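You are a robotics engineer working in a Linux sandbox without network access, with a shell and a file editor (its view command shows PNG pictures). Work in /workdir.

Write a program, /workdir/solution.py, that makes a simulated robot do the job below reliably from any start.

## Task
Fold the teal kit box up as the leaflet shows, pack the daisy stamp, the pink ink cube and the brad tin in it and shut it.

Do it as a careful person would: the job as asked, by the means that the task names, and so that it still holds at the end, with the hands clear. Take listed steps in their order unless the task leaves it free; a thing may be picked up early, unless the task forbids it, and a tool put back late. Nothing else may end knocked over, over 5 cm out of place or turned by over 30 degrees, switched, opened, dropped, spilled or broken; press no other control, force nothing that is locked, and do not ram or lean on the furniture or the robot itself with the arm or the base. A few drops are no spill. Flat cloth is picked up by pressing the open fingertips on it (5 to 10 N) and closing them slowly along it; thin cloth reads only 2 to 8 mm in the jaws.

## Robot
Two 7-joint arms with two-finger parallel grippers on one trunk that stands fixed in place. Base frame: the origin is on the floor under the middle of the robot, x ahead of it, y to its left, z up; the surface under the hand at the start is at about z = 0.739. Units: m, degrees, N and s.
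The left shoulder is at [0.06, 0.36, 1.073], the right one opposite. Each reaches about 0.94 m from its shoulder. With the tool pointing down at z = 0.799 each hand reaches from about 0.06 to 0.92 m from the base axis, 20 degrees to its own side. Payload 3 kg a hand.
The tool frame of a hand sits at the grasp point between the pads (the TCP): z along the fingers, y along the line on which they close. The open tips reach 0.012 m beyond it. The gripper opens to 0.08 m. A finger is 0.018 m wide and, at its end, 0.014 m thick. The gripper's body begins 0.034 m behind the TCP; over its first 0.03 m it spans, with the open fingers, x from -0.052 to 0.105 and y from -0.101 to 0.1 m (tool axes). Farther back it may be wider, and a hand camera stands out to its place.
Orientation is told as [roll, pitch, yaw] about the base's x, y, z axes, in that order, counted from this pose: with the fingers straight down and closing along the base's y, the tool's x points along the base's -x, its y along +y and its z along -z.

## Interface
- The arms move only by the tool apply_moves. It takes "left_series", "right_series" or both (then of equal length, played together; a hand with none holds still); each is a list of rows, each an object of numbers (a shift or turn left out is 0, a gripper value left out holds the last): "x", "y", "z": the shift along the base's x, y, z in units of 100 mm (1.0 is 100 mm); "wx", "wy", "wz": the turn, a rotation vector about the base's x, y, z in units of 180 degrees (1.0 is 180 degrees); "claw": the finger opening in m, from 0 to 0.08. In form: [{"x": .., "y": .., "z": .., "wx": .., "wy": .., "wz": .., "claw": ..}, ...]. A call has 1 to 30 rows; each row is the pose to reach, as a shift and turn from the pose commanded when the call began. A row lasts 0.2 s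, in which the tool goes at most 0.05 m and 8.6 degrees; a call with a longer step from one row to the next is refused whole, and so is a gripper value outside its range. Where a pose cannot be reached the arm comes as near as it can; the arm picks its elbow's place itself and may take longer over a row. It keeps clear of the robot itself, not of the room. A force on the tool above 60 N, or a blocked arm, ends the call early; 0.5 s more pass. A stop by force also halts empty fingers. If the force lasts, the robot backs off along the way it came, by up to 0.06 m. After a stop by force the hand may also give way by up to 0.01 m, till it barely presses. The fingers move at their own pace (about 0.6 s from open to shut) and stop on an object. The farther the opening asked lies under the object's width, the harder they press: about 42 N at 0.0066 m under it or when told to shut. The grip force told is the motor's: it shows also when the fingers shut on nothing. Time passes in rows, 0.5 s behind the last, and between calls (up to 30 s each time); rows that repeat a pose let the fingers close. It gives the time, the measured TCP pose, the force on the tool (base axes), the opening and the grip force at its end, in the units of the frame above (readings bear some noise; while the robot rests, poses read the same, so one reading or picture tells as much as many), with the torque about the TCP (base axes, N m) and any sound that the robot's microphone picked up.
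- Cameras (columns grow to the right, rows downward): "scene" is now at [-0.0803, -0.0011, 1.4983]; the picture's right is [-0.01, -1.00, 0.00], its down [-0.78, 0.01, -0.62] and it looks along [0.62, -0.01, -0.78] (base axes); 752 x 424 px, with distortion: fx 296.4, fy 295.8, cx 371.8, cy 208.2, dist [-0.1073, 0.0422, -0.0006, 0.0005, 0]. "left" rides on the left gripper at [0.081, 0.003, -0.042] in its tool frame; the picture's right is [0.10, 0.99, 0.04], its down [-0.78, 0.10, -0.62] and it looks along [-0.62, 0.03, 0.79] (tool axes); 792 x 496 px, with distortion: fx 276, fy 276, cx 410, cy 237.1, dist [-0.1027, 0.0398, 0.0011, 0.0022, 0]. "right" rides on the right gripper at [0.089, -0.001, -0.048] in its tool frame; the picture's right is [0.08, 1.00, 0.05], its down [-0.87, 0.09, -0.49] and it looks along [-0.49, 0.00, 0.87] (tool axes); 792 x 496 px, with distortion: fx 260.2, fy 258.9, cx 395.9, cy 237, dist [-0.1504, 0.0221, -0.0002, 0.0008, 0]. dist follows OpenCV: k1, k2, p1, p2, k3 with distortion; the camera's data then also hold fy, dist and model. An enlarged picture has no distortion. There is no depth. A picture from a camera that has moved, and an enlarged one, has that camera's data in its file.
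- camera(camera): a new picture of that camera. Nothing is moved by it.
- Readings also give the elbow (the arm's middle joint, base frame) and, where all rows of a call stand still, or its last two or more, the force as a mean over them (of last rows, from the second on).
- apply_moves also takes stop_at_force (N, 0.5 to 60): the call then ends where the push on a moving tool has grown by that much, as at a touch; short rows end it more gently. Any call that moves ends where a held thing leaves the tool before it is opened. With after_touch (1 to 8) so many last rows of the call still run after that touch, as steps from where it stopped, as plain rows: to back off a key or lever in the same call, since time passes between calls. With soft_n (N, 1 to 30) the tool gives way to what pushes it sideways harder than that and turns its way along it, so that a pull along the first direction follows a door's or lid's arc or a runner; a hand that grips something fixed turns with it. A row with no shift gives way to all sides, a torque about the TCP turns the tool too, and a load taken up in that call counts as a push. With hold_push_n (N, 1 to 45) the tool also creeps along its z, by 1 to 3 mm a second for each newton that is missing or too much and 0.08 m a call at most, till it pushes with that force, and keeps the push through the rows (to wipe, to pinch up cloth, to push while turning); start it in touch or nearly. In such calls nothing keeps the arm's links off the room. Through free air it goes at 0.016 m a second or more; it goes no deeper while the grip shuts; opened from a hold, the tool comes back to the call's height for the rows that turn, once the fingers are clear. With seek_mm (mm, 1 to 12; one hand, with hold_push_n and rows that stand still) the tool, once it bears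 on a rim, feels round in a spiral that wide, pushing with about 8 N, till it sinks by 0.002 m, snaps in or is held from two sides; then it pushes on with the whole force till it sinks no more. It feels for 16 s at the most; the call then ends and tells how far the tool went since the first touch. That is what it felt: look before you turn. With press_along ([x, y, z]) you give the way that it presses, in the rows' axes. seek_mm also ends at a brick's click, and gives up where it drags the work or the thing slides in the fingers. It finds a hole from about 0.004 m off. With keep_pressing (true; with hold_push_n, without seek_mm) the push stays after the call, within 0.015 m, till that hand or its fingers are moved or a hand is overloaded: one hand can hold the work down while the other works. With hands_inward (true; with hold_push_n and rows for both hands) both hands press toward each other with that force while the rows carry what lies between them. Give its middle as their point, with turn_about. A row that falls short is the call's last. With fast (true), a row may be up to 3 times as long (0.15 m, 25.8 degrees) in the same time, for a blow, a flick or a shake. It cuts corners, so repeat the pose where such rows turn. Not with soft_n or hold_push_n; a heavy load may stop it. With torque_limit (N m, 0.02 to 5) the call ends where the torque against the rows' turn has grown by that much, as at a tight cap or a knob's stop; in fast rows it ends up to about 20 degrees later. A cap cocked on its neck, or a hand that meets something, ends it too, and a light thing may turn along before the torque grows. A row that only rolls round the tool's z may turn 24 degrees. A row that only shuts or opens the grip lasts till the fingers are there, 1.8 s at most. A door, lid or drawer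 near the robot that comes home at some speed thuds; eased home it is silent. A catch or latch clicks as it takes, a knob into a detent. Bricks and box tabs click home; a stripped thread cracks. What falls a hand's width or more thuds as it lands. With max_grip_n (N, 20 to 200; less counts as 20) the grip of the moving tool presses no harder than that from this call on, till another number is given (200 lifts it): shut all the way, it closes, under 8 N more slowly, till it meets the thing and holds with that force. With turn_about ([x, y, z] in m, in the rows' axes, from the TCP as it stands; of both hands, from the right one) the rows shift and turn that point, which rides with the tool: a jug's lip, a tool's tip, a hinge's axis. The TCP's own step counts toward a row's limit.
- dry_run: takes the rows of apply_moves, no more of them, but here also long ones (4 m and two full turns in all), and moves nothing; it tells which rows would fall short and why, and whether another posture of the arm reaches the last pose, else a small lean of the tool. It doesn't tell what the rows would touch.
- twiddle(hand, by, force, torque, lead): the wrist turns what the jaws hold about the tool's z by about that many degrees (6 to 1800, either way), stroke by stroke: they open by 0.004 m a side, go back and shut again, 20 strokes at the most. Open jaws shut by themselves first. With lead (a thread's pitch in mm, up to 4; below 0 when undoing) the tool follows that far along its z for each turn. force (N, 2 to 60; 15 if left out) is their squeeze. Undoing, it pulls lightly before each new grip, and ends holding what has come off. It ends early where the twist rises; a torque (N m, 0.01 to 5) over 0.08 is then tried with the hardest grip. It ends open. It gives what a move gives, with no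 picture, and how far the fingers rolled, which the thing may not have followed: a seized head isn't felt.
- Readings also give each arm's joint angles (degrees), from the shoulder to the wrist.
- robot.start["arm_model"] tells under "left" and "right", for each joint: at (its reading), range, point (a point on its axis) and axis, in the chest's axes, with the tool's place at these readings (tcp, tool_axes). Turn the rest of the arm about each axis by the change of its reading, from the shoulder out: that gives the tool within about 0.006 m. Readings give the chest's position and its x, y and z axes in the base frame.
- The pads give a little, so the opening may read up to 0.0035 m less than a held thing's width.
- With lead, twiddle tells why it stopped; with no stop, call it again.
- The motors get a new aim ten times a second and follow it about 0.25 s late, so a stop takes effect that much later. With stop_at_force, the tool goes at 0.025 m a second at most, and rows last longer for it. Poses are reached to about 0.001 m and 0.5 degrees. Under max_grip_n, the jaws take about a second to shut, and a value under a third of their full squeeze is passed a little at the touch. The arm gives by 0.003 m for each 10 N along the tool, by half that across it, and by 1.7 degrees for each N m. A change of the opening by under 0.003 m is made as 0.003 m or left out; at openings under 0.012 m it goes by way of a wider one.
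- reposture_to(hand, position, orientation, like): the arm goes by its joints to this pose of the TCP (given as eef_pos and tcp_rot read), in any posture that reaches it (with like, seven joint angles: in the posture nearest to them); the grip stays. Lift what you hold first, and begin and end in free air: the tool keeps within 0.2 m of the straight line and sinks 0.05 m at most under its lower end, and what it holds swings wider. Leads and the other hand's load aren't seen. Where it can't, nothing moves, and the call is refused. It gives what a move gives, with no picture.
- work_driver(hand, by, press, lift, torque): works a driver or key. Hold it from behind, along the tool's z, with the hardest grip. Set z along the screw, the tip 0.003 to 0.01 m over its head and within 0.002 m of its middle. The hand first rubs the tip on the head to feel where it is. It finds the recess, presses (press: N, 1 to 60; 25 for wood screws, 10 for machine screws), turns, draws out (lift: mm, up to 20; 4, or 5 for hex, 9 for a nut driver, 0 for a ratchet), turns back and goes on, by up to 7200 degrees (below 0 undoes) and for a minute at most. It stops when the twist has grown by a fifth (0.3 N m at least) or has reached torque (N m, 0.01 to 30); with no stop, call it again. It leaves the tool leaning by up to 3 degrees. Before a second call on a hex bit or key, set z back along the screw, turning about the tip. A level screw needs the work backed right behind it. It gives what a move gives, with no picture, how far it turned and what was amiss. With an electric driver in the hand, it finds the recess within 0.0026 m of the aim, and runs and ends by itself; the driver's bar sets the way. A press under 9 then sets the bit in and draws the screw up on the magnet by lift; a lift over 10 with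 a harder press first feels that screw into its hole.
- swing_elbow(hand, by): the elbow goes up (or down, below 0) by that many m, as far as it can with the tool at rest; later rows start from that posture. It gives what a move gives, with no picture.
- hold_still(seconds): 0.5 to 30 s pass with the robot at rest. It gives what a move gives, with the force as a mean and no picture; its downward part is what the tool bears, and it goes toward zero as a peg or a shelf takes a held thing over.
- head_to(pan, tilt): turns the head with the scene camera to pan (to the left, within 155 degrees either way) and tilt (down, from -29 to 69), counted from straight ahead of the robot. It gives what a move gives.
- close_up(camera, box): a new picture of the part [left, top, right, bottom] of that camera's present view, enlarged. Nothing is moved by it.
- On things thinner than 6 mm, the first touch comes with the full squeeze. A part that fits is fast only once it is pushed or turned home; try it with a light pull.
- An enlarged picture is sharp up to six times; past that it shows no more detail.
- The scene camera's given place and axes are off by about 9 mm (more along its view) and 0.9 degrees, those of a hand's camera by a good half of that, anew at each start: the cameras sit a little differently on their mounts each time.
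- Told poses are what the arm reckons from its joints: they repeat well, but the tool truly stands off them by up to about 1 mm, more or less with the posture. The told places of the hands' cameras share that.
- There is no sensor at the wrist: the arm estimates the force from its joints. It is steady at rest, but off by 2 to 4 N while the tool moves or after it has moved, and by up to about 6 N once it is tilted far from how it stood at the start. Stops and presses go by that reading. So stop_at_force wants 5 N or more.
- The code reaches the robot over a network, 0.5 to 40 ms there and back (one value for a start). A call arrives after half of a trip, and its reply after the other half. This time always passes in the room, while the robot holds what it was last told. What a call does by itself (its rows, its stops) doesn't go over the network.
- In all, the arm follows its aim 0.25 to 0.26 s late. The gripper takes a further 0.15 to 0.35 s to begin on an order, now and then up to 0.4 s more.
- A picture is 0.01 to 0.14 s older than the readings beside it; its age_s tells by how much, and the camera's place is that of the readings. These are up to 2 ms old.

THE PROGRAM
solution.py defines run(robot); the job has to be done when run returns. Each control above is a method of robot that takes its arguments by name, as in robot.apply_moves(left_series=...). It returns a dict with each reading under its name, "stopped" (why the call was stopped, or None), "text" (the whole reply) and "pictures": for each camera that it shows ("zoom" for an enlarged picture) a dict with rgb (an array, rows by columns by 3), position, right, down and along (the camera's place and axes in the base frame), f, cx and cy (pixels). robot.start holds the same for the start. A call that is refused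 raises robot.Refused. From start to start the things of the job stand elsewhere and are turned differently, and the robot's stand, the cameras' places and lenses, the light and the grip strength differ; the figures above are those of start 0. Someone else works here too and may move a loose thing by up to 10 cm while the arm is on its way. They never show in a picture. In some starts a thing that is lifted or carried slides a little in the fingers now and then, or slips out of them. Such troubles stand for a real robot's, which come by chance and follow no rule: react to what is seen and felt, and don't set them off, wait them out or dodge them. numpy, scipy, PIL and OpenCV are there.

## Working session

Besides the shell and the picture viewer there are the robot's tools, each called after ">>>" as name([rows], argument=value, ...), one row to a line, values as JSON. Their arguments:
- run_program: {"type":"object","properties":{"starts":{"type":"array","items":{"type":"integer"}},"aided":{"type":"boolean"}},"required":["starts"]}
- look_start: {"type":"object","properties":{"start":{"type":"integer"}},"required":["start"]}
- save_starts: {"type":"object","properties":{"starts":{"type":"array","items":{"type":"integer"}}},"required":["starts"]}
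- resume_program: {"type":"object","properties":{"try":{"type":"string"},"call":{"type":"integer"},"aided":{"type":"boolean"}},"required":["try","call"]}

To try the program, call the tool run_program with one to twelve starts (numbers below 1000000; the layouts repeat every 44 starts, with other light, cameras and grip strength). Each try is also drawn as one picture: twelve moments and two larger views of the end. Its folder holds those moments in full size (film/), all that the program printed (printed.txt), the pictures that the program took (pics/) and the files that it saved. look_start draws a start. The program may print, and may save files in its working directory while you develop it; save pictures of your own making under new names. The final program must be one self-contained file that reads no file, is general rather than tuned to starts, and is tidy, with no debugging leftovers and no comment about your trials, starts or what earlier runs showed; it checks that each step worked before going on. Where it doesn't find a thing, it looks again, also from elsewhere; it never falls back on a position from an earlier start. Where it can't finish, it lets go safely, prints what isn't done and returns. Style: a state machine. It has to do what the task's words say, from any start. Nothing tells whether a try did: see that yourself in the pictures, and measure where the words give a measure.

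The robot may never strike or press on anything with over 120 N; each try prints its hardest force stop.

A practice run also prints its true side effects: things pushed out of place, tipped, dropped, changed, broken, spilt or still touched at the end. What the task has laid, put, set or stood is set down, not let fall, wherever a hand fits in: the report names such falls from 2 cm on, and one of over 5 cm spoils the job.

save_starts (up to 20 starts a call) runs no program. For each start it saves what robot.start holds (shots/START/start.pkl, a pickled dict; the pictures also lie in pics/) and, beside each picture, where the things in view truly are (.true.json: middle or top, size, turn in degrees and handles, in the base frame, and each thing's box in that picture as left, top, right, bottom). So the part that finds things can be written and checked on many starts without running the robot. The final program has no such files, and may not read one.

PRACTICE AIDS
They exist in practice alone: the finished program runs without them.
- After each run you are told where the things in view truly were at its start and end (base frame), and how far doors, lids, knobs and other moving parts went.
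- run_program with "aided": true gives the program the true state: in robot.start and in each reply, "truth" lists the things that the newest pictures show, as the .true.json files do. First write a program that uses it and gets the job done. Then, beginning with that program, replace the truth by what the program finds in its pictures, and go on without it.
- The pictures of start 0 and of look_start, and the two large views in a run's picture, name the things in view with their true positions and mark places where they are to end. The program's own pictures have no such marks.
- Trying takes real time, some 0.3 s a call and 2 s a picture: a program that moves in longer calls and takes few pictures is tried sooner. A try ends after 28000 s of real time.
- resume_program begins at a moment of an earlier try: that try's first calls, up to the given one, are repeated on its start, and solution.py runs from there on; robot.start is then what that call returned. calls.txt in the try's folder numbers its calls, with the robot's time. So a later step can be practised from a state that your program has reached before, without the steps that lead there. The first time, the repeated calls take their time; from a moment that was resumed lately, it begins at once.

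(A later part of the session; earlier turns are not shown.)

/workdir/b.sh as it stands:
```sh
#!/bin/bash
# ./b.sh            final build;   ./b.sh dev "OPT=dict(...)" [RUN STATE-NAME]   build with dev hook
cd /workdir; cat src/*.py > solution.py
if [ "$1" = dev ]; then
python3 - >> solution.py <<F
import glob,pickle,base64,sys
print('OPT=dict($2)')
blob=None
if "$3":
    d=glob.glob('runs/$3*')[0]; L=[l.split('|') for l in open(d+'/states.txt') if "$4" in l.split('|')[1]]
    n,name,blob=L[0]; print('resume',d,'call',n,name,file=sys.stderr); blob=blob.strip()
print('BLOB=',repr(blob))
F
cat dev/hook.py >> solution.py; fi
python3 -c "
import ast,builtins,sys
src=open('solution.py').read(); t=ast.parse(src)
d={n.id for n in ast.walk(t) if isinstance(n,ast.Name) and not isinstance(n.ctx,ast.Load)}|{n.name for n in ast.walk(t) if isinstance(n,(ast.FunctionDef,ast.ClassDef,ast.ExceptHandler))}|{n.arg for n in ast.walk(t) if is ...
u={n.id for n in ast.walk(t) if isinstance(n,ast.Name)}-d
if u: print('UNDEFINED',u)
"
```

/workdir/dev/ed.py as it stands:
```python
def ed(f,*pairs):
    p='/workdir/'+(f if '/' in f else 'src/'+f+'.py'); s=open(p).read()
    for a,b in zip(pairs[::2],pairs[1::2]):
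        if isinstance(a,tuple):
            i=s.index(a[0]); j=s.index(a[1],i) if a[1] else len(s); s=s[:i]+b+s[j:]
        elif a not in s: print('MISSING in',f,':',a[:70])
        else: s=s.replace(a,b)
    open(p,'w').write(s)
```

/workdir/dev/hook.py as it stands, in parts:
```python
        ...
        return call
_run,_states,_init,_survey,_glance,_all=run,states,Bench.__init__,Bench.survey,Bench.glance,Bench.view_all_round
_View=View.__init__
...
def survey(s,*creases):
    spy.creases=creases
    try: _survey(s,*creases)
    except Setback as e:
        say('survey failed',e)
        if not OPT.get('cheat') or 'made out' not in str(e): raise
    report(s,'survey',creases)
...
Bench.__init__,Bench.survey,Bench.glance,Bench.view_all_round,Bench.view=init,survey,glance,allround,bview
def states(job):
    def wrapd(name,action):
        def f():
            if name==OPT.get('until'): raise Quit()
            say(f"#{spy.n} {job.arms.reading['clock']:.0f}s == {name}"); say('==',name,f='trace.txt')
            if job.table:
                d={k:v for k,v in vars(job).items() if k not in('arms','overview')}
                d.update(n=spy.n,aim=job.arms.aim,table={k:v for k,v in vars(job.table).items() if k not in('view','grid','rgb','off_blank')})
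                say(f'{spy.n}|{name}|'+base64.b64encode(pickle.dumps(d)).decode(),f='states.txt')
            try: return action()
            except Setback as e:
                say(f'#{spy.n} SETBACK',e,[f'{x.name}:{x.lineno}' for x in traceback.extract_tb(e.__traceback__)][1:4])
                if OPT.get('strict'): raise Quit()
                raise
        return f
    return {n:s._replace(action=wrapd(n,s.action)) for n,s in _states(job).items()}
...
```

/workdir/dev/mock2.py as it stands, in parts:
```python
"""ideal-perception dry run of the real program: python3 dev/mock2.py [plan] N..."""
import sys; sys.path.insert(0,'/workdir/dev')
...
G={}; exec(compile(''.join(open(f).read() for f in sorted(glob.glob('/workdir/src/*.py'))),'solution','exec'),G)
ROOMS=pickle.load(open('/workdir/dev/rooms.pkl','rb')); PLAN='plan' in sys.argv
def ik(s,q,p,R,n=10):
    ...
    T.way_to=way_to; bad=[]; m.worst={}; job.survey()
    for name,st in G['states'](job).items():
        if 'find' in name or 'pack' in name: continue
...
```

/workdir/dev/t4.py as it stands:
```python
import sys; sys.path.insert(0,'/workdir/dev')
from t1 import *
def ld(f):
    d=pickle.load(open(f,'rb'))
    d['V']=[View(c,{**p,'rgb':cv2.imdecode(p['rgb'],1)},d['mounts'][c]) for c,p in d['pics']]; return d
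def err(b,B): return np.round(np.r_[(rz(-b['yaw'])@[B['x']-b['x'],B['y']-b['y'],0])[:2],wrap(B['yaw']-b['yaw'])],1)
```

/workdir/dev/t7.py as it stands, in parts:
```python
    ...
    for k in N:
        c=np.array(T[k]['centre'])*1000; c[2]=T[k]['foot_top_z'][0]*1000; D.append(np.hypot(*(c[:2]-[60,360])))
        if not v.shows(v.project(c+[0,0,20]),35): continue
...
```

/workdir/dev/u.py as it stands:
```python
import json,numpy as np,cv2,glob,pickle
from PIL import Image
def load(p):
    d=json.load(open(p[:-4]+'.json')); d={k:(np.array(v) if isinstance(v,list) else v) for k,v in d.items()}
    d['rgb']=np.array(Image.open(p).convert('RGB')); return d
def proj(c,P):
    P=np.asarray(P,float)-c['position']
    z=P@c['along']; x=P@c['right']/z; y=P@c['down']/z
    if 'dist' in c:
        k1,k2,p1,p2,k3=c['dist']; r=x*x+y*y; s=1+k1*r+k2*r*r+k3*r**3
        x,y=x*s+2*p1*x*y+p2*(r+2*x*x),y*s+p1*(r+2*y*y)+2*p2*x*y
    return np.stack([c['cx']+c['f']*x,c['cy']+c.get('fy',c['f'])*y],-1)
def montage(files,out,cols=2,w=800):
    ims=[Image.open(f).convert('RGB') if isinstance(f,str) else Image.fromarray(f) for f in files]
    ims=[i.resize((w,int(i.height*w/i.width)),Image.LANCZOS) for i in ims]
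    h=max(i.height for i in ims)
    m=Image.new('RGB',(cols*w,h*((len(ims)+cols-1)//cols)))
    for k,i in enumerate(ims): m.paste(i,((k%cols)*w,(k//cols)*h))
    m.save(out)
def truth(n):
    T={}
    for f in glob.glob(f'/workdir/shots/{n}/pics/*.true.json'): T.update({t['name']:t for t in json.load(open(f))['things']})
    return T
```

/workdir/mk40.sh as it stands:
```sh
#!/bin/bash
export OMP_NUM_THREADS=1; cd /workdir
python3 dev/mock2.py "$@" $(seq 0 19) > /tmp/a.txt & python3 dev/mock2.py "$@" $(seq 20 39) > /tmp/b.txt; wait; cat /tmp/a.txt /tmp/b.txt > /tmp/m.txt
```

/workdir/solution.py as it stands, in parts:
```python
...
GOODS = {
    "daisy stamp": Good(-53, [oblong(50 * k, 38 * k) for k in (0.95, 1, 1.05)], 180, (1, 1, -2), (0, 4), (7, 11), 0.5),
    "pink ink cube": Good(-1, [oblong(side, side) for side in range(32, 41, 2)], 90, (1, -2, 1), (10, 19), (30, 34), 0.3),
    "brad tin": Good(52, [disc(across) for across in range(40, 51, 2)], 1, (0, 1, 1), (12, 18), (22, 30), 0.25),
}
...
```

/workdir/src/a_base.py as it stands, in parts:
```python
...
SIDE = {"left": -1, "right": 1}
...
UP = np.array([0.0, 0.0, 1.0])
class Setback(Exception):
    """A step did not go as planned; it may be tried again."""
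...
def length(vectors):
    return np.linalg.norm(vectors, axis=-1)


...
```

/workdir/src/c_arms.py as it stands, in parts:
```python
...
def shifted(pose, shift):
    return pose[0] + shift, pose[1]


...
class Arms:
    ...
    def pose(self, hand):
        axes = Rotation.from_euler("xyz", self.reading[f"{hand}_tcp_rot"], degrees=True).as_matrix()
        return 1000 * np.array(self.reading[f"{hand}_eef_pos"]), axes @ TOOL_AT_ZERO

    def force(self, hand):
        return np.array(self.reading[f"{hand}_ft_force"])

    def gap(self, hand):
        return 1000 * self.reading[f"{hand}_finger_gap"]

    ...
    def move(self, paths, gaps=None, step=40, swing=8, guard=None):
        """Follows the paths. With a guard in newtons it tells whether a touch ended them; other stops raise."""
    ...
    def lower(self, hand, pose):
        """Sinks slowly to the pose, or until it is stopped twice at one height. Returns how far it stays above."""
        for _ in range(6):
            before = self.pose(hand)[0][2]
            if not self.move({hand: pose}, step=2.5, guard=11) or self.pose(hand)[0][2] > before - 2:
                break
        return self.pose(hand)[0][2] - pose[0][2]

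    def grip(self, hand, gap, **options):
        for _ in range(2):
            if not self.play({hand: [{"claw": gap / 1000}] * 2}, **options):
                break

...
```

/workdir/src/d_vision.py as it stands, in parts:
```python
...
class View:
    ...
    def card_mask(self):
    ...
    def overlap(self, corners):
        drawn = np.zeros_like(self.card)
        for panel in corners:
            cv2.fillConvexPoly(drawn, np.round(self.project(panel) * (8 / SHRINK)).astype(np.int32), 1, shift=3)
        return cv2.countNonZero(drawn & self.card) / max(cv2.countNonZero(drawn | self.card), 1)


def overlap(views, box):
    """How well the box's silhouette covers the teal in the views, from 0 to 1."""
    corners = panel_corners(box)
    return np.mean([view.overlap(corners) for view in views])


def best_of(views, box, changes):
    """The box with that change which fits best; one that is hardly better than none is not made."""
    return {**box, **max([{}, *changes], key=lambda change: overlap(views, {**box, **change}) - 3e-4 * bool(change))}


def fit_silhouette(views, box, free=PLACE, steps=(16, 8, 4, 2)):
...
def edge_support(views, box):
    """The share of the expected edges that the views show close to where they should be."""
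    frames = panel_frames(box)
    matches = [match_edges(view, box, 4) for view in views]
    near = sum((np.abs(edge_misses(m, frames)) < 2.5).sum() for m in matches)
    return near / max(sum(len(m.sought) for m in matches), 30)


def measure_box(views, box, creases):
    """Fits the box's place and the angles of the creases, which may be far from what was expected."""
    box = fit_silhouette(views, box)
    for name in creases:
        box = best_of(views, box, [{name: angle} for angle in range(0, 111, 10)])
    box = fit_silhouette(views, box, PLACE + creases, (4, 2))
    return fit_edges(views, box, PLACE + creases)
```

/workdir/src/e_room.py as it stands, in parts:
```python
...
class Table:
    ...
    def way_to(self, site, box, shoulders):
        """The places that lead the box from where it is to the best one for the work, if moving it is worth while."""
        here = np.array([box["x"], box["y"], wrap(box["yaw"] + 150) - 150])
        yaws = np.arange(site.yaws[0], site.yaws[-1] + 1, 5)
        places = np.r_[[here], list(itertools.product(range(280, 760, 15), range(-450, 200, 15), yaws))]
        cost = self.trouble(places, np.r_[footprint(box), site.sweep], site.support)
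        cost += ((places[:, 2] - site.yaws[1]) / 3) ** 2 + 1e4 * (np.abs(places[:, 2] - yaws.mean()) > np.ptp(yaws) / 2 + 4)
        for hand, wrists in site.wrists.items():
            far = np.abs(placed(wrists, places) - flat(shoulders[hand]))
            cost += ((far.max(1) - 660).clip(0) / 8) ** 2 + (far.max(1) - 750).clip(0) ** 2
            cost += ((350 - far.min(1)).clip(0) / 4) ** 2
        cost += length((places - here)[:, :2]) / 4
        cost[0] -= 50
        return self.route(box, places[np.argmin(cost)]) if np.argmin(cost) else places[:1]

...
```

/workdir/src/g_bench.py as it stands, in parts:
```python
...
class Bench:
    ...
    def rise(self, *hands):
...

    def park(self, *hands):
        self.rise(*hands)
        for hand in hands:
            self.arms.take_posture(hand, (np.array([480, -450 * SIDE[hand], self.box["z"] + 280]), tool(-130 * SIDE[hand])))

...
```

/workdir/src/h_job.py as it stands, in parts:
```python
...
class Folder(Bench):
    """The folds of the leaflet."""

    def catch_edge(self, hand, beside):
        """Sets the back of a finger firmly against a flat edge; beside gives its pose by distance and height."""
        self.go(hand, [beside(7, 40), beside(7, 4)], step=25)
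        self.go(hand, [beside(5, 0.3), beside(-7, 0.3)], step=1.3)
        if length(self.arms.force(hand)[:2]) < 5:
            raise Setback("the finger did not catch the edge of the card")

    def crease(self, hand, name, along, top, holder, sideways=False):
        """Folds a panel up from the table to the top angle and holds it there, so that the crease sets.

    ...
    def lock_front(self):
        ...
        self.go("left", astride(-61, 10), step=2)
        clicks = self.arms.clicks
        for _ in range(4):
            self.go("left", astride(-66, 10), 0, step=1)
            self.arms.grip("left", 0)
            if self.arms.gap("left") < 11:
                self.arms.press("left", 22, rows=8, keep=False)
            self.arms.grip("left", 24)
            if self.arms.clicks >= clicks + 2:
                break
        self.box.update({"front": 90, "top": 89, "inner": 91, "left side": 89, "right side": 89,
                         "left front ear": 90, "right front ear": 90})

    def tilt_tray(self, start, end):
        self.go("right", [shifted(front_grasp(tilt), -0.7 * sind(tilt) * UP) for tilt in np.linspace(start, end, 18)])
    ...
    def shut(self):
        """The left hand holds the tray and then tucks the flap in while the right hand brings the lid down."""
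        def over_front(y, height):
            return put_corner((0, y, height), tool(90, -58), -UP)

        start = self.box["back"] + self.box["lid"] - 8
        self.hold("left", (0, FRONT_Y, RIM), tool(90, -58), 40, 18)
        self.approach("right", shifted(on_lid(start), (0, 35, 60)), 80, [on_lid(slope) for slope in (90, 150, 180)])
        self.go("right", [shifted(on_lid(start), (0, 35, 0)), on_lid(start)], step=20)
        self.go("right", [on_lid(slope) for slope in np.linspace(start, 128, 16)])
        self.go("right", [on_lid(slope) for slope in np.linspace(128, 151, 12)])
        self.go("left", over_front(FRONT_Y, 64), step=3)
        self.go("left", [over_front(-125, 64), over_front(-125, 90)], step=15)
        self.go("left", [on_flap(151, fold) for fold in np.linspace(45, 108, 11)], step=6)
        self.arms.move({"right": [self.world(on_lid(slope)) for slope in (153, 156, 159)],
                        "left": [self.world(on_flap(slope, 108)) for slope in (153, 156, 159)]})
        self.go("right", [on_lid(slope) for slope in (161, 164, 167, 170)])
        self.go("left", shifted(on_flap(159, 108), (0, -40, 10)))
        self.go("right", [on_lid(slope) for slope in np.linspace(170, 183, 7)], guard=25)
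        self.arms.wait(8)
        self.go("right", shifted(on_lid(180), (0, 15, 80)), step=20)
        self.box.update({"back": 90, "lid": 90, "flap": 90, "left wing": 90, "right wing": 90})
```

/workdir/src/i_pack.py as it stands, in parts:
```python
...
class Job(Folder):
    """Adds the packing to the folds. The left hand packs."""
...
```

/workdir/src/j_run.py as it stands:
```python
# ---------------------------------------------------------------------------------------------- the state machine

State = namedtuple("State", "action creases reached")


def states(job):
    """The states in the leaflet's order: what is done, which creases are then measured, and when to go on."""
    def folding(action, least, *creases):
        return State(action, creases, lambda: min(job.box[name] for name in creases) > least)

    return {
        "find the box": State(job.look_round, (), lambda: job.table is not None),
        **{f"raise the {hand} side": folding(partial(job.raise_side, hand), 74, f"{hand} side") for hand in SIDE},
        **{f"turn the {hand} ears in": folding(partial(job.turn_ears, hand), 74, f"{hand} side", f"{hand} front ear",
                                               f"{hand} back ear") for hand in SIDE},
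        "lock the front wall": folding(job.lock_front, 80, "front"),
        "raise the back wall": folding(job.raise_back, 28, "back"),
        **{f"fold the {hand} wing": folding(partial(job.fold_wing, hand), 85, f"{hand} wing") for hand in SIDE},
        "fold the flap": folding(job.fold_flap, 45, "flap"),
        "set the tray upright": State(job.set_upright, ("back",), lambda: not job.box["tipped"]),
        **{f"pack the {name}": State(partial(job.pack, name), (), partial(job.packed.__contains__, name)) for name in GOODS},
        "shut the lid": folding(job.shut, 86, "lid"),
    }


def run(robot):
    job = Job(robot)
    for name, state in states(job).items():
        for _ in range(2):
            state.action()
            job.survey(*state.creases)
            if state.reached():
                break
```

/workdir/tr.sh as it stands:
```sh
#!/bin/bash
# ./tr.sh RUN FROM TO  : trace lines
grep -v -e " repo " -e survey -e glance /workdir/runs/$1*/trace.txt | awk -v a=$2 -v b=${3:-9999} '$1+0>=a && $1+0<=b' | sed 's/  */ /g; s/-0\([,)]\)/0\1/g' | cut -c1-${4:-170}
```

View /workdir/dev/m.png

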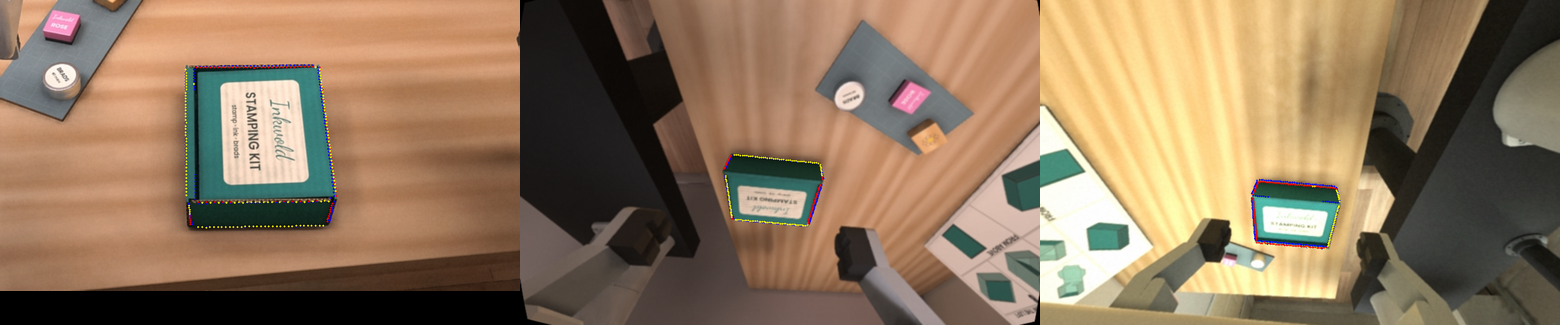

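```bash
cd /workdir/dev && export OMP_NUM_THREADS=1 && python3 - <<'F'
from ed import ed
ed('d_vision',('        mask = np.zeros_like(teal)','    def project'),'''        mask = np.zeros_like(teal)
        for number, part in enumerate(parts, 1):
            if part.sum() > 0.15 * parts[0].sum():
                rims, _ = cv2.findContours(part.astype(np.uint8), cv2.RETR_EXTERNAL, cv2.CHAIN_APPROX_SIMPLE)
                cv2.drawContours(mask, rims, -1, number, -1, offset=(-1, -1))
        return mask

''','    def card_mask(self):\n','    def card_mask(self):\n        """The larger teal patches, numbered and with their holes filled."""\n',
'        self.card = self.card_mask()\n','        self.card = self.card_mask()\n        self.areas = np.bincount(self.card.ravel())\n',
'''        return cv2.countNonZero(drawn & self.card) / max(cv2.countNonZero(drawn | self.card), 1)''',
'''        covered = np.bincount(self.card[drawn > 0], minlength=len(self.areas))
        return covered[1:].sum() / max(covered[0] + self.areas[1:] @ (covered[1:] > 0), 1)''',
"covers the teal in the views","covers the teal patches that it touches in the views")
F
cat > t9.py <<'F'
from t4 import *
for f in sorted(sum((glob.glob(f'/workdir/runs/{a}.pkl') for a in sys.argv[1:]),[])):
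    d=ld(f); V=d['V']; B=d['true']; cr=d['creases']; t=time.time(); b=measure_box(V,d['box'],cr)
    print(f[14:-4],err(b,B),*[f'{k}={b[k]:.0f}/{B[k]:.0f}' for k in cr],f'ov {overlap(V,b):.2f} sup {edge_support(V,b):.2f} {time.time()-t:.0f}s')
F
python3 t9.py '044_start0/sv_[234]*'
```

```text
044_start0/sv_210 [ 0.5 -0.3  0.1] ov 0.96 sup 0.97 0s
044_start0/sv_258 [ 0.1 -0.9  0.4] front=85/90 ov 0.95 sup 0.98 0s
044_start0/sv_282 [ 0.1 -0.1 -0.3] back=41/41 ov 0.93 sup 0.91 0s
044_start0/sv_312 [-0.   0.  -0.2] left wing=88/88 ov 0.92 sup 0.88 0s
044_start0/sv_342 [ 0.3 -0.2  0.5] right wing=90/90 ov 0.92 sup 0.88 0s
044_start0/sv_372 [-0.1  0.1 -0.1] flap=52/54 ov 0.92 sup 0.86 0s
044_start0/sv_392 [ 0.4 -1.2  0. ] back=39/39 ov 0.92 sup 0.94 0s
044_start0/sv_419 [ 1.7 -3.   0.2] lid=90/95 ov 0.92 sup 0.73 0s
044_start0/sv_428 [ 1.7 -3.   0.2] lid=89/95 ov 0.92 sup 0.74 0s
044_start0/sv_437 [  -1.7   -1.3 -179.9] lid=91/95 ov 0.92 sup 0.84 0s
```

```bash
cd /workdir && ./tr.sh 044_start0 394 412 150 | sed 's/shut://'; ./tr.sh 044_start0 226 250 140 | sed 's/lock_f://'
```

```text
394 1122 L(-0.0,-72.7,142.3)F(1,-4,-1)g40 | 
395 1122 L(0.2,-72.5,66.7)F(2,-3,0)g40 | 
396 1122 P L(-0.0,-71.7,64.7)F(1,-2,16)g40 | WT=87 IW=92 box(0,-2,0) 
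398 1123 R(0.2,307.4,136.7)F(0,1,1)g80 | 
399 1124 R(-0.1,272.2,77.1)F(0,1,2)g80 | FL=67 
400 1125 R(-0.2,69.1,91.2)F(1,2,2)g80 | RBE=90 LBE=90 BW=90 LID=36 
401 1126 R(-0.5,49.2,71.4)F(0,1,2)g80 | WT=92 IW=87 LID=59 FL=54 
402 1127 L(0.2,-72.5,71.9)F(2,-4,-2)g40 | box(0,-3,0) 
403 1128 L(-0.6,-130.1,98.4)F(1,-2,-2)g40 | 
404 1129 L(-0.4,-66.0,89.3)F(0,-8,-1)g40 | BW=87 LID=65 FL=104 box(0,0,0) 
405 1130 L(-0.6,-70.4,70.6)F(0,-7,0)g40 R(-0.4,46.4,66.3)F(-1,3,5)g80 | LID=72 FL=106 box(0,-1,0) 
406 1132 R(-1.0,44.6,60.0)F(-1,7,6)g80 | LID=83 FL=92 box(0,1,0) 
407 1133 L(-0.6,-108.9,80.6)F(0,-1,-1)g40 | box(0,-2,0) 
408 1134 R(-0.4,39.9,46.3)F(-1,0,4)g80 | LID=95 FL=85 
409 1135 hold L(-0.5,-108.9,80.6)F(3,-2,0)g40 R(-0.4,39.9,45.8)F(-1,0,3)g80 | 
410 1136 R(-0.2,55.5,129.0)F(-1,0,1)g80 | 
226 1059 L(-52.7,-179.7,71.6)F(-3,-6,2)g34 | FW=17 WT=27 IW=14 box(-1,2,0) 
227 1060 L(-52.0,-219.0,19.2)F(-1,-1,-1)g34 | FW=4 WT=10 IW=1 box(-1,1,0) 
228 1061 R(3.5,184.8,216.0)F(0,1,1)g80 | box(0,1,0) 
230 1062 R(0.6,69.7,142.5)F(-1,1,1)g80 | 
231 1062 R(-0.3,69.5,66.3)F(0,1,0)g80 | 
232 1062 P R(-0.9,69.3,62.7)F(0,1,19)g78 | RS=83 
233 1063 P R(-1.3,69.0,58.0)F(1,1,27)g70 | RS=89 LS=86 box(-1,1,0) 
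234 1064 L(-52.3,-162.1,81.0)F(-1,-4,2)g34 | FW=33 WT=28 IW=12 
235 1066 L(-51.9,-74.9,90.9)F(0,-4,2)g34 | RFE=90 LFE=91 FW=91 WT=34 
236 1067 L(-51.1,-62.2,60.2)F(-3,-2,7)g34 | LS=88 LFE=96 WT=79 IW=14 
237 1068 L(-50.4,-60.3,32.4)F(-3,-3,8)g32 | LFE=91 FW=89 WT=90 IW=51 
238 1069 R(4.8,118.7,214.7)F(0,2,0)g72 | LS=90 LBE=86 WT=94 IW=47 box(-1,0,0) 
239 1070 L(-50.4,-56.8,29.9)F(1,0,0)g34 | WT=96 box(-4,1,0) 
240 1071 L(-50.5,-61.1,29.8)F(-1,-1,1)g25 | IW=58 
241 1072 L(-50.6,-61.5,24.4)F(-1,0,6)g24 | IW=62 
242 1075 L(-50.6,-65.3,24.4)F(2,1,7)g9 | LS=88 WT=72 IW=108 box(-3,4,0) 
243 1076 L(-50.7,-65.4,24.4)F(1,1,6)g9 | 
244 1078 P L(-50.7,-65.0,24.2)F(2,-3,21)g9 | 
245 1079 L(-50.7,-65.1,24.1)F(0,0,-1)g24 | WT=76 IW=103 box(-4,3,0) 
246 1075 L(-50.6,-65.0,18.3)F(-1,0,14)g9 | WT=82 IW=98 box(-3,4,0) ['heard: click, click']
247 1076 L(-50.6,-65.0,18.3)F(-1,0,14)g9 | 
248 1078 P L(-50.6,-65.1,18.2)F(0,-5,26)g9 | 
249 1079 L(-50.4,-65.0,18.3)F(0,0,0)g24 | IW=96 
```

```bash
cd /workdir/dev && export OMP_NUM_THREADS=1 && python3 - <<'F'
from ed import ed
ed('h_job','np.linspace(170, 183, 7)','np.linspace(170, 181, 7)',
'''            if self.arms.clicks >= clicks + 2:
                break
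''','''            if self.arms.clicks >= clicks + 2:
                break
        else:
            raise Setback("the tabs did not click into their slots")
        self.locked = True
''','''    """The folds of the leaflet."""
''','''    """The folds of the leaflet."""

    locked = False
''')
ed('d_vision','''    box = fit_silhouette(views, box)
    for name in creases:
''','''    stances = (False, True) if "back" in creases else (box["tipped"],)
    box = best_of(views, box, [fit_silhouette(views, {**box, "tipped": tipped}) for tipped in stances])
    box = best_of(views, box, [dict.fromkeys(creases, angle) for angle in range(0, 91, 15)])
    for name in creases:
''')
ed('g_bench','    def park(','''    def let_go(self):
        """Sets down what the hands hold, opens them and draws them away, a hand that pins the card down last."""
        for hand in sorted(SIDE, key=lambda h: self.arms.force(h)[2]):
            (place, axes), gap = self.arms.pose(hand), self.arms.gap(hand)
            if self.arms.reading[f"{hand}_grip_force"] > 8 and gap > 1:
                if 25 < gap < 56:
                    self.arms.lower(hand, (np.append(place[:2], self.box["z"] + 16), axes))
                self.arms.grip(hand, min(gap + 14, 80))
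            if place[2] < self.box["z"] + 180:
                self.arms.move({hand: shifted(self.arms.pose(hand), 25 * (UP - axes[:, 2]))}, step=8)
        self.rise(*SIDE)

    def park(''')
open('/workdir/src/j_run.py','w').write('''# ---------------------------------------------------------------------------------------------- the state machine

Step = namedtuple("Step", "action creases reached")
MOST_TRIES, MOST_SETBACKS = 6, 25


def steps_of(job):
    """The steps in the leaflet's order: what is done, which creases are then measured, and when to go on."""
    def folding(action, least, *creases, also=()):
        return Step(action, creases + also, lambda: min(job.box[name] for name in creases) > least)

    def shut():
        return job.box["back"] > 82 and job.box["back"] + job.box["lid"] > 175 and job.box["flap"] > 60

    return {
        "find the box": Step(job.look_round, (), lambda: job.table is not None),
        **{f"raise the {hand} side": folding(partial(job.raise_side, hand), 74, f"{hand} side") for hand in SIDE},
        **{f"turn the {hand} ears in": folding(partial(job.turn_ears, hand), 76, f"{hand} front ear",
                                               f"{hand} back ear", also=(f"{hand} side",)) for hand in SIDE},
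        "lock the front wall": Step(job.lock_front, ("front", "top"), lambda: job.locked and job.box["front"] > 75),
        "raise the back wall": Step(job.raise_back, ("back",),
                                    lambda: job.box["back"] > 25 and (job.box["tipped"] or job.box["flap"] > 30)),
        **{f"fold the {hand} wing": folding(partial(job.fold_wing, hand), 84, f"{hand} wing", also=("back",))
           for hand in SIDE},
        "fold the flap": folding(job.fold_flap, 30, "flap", also=("back",)),
        "set the tray upright": Step(job.set_upright, ("back",), lambda: not job.box["tipped"]),
        **{f"pack the {name}": Step(partial(job.pack, name), (), lambda name=name: name in job.packed)
           for name in GOODS},
        "shut the lid": Step(job.shut, ("back", "lid", "flap"), shut),
    }


def run(robot):
    """Goes round the states act, check and choose; a setback leads by way of let go back to check."""
    job, tries, setbacks = Job(robot), Counter(), 0
    steps = steps_of(job)
    undone, state = list(steps), "act"
    while state != "end":
        try:
            if state == "act":
                tries[undone[0]] += 1
                steps[undone[0]].action()
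                state = "check"
            elif state == "let go":
                job.let_go()
                state = "check" if job.table else "choose"
            elif state == "check":
                job.survey(*steps[undone[0]].creases)
                state = "choose"
            elif state == "choose":
                undone = [name for name, step in steps.items() if not step.reached()]
                state = "act" if undone and tries[undone[0]] < MOST_TRIES else "stand back"
            else:
                job.let_go()
                job.park(*SIDE)
                state = "end"
        except Setback as setback:
            print(f"Setback in the state {state}: {setback}")
            setbacks += 1
            state = "end" if state == "stand back" else "let go" if setbacks < MOST_SETBACKS else "stand back"
    print(f"Not done: {', '.join(undone)}." if undone else "The box is folded, packed and shut.")
''')
ed('dev/hook.py','=run,states,','=run,steps_of,','def states(job):','def steps_of(job):')
ed('dev/mock2.py',"G['states']","G['steps_of']")
ed('dev/t9.py',"cr=d['creases'];","cr=d['creases']; cr={('lid',):('back','lid','flap'),('front',):('front','top'),('flap',):('flap','back')}.get(cr,cr);")
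F
python3 t9.py '044_start0/sv_2[58]*' '044_start0/sv_3[79]*' '044_start0/sv_41*' '044_start24/sv_277'; cd ..; ./mk40.sh;  grep -v -e '^[0-9]' /tmp/m.txt | awk '{$1=$1};1' | sed 's/ -\?[0-9]\+ / /' | sort | uniq -c | sort -rn | cut -c1-130| head -12; grep '^[0-9].*[cps]-\?[0-9]' /tmp/m.txt | cut -c1-130
```

```text
044_start0/sv_258 [ 0.1 -0.9  0.4] front=86/90 top=67/83 ov 0.95 sup 0.98 0s
044_start0/sv_282 [ 0.1 -0.1 -0.3] back=41/41 ov 0.93 sup 0.91 0s
044_start0/sv_372 [-0.1 -0.9 -0.1] flap=54/54 back=40/41 ov 0.92 sup 0.91 0s
044_start0/sv_392 [ 0.4 -1.2  0. ] back=39/39 ov 0.92 sup 0.94 0s
044_start0/sv_419 [ 1.7 -2.9  0.1] back=89/88 lid=102/95 flap=90/84 ov 0.92 sup 0.76 1s
044_start24/sv_277 [ 1.5  0.3 -0.2] front=87/89 top=74/84 ov 0.96 sup 0.98 0s
      9 turn the right ears in: joint rJ4 turn_ears:1131>approach:843
      7 fold the flap: leaf rbody fold_flap:1222>crease:1104
      3 raise the left side: joint rJ4 raise_sid:1113>slide_bla:974>approach:843
      2 raise the left side: err right raise_sid:1113>slide_bla:979>view_all_:908>rise:860
      1 raise the right side: joint rJ5 view_all_:908>rise:860
      1 raise the right side: err right view_all_:908>rise:860
      1 raise the left side: link l5/l7 raise_sid:1114>crease:1107
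      1 raise the left side: joint rJ6 raise_sid:1113>slide_bla:979>view_all_:908>rise:860
      1 raise the left side: joint rJ5 raise_sid:1113>slide_bla:978>steer:989
      1 raise the left side: joint lJ3 raise_sid:1114>crease:1104
      1 fold the flap: link l6/l5 fold_flap:1222>crease:1104
18 (475,-120,-90)p5 (475,-180,-175) (475,-180,-135) (370,-105,-100) (460,-105,-180) calls 300 t 646
22 (445,-255,-80)r739 (610,90,-175)p-34 (460,-210,-140)p1 (370,-165,-105) (460,-195,-180) calls 316 t 688
32 (520,-150,-85)r756s9 (550,-120,-170) (565,-105,-145) (460,-150,-95)r757 (565,-60,-180) calls 302 t 651
```

```bash
cd /workdir/dev && export OMP_NUM_THREADS=1 && awk '/^[0-9]/{n=$1; s=$(NF-5)} /flap|link/{print n,s,$0}' /tmp/m.txt | sed 's/  */ /g' | cut -c1-70; python3 - <<'F'
from ed import ed
ed('e_room','''        cost += length((places - here)[:, :2]) / 4
''','''        away = length((places - here)[:, :2])
        cost += away / 4 + ((away - 170).clip(0) / 4) ** 2
''')
ed('j_run','("front", "top")','("front",)')
from u import *
R=pickle.load(open('rooms.pkl','rb'))
for n in (3,21,22,23):
    l=truth(n)['kit box leaflet']; a=np.radians(R[n]['leaflet'][0]); print(n,l['centre'],l['size'],l['tilt'],l['foot_top_z'],round(1000*(l['centre'][0]*np.cos(a)+l['centre'][1]*np.sin(a))-R[n]['leaflet'][1]))
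F
cd ..; ./mk40.sh plan; grep -e '^[0-9].*[cps]-\?[0-9]' -e ^22 -e ^33 /tmp/m.txt | cut -c1-130; sed -n 1104p <(cat src/*.py)
```

```text
2 (385,-60,-105) fold the flap: leaf 3 rbody fold_flap:1222>crease:110
3 (340,-105,-105) fold the flap: leaf 6 rbody fold_flap:1222>crease:11
7 (385,-30,-110) raise the left side: link -7 l5/l7 raise_sid:1114>cre
9 (355,-105,-105) fold the flap: leaf -2 rbody fold_flap:1222>crease:1
19 (370,-75,-105) fold the flap: leaf 2 rbody fold_flap:1222>crease:11
21 (355,-105,-105) fold the flap: leaf 6 rbody fold_flap:1222>crease:1
22 (370,-165,-105) fold the flap: leaf 2 rbody fold_flap:1222>crease:1
23 (370,-135,-110) fold the flap: leaf 9 rbody fold_flap:1222>crease:1
32 (460,-150,-95)r757 fold the flap: link 3 l6/l5 fold_flap:1222>creas
3 [0.878, -0.18, 0.867] [0.42, 0.193, 0.265] 0 [0.734, 1.0] 129
18 (475,-120,-90)p5 (475,-180,-175) (475,-180,-135) (370,-105,-100) (460,-105,-180) 
22 (445,-255,-80)r739 (505,-255,-170) (460,-255,-140) (370,-165,-105) (460,-195,-180) 
32 (520,-150,-85)r756s9 (550,-120,-170) (565,-105,-145) (460,-150,-95)r757 (565,-60,-180) 
33 (430,-180,-95) (370,-45,-165) (385,-90,-135) (325,-120,-115) (460,-150,-180) 
            self.go(hand, [lifting(48, 6), lifting(36, 2), lifting(28, -4), back(width + 10, 16)])Traceback (most recent call last):
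  File "<stdin>", line 10, in <module>
KeyError: 'kit box leaflet'
```

```bash
cd /workdir && ./b.sh dev "cheat=0"
```

```text
(no output)
```

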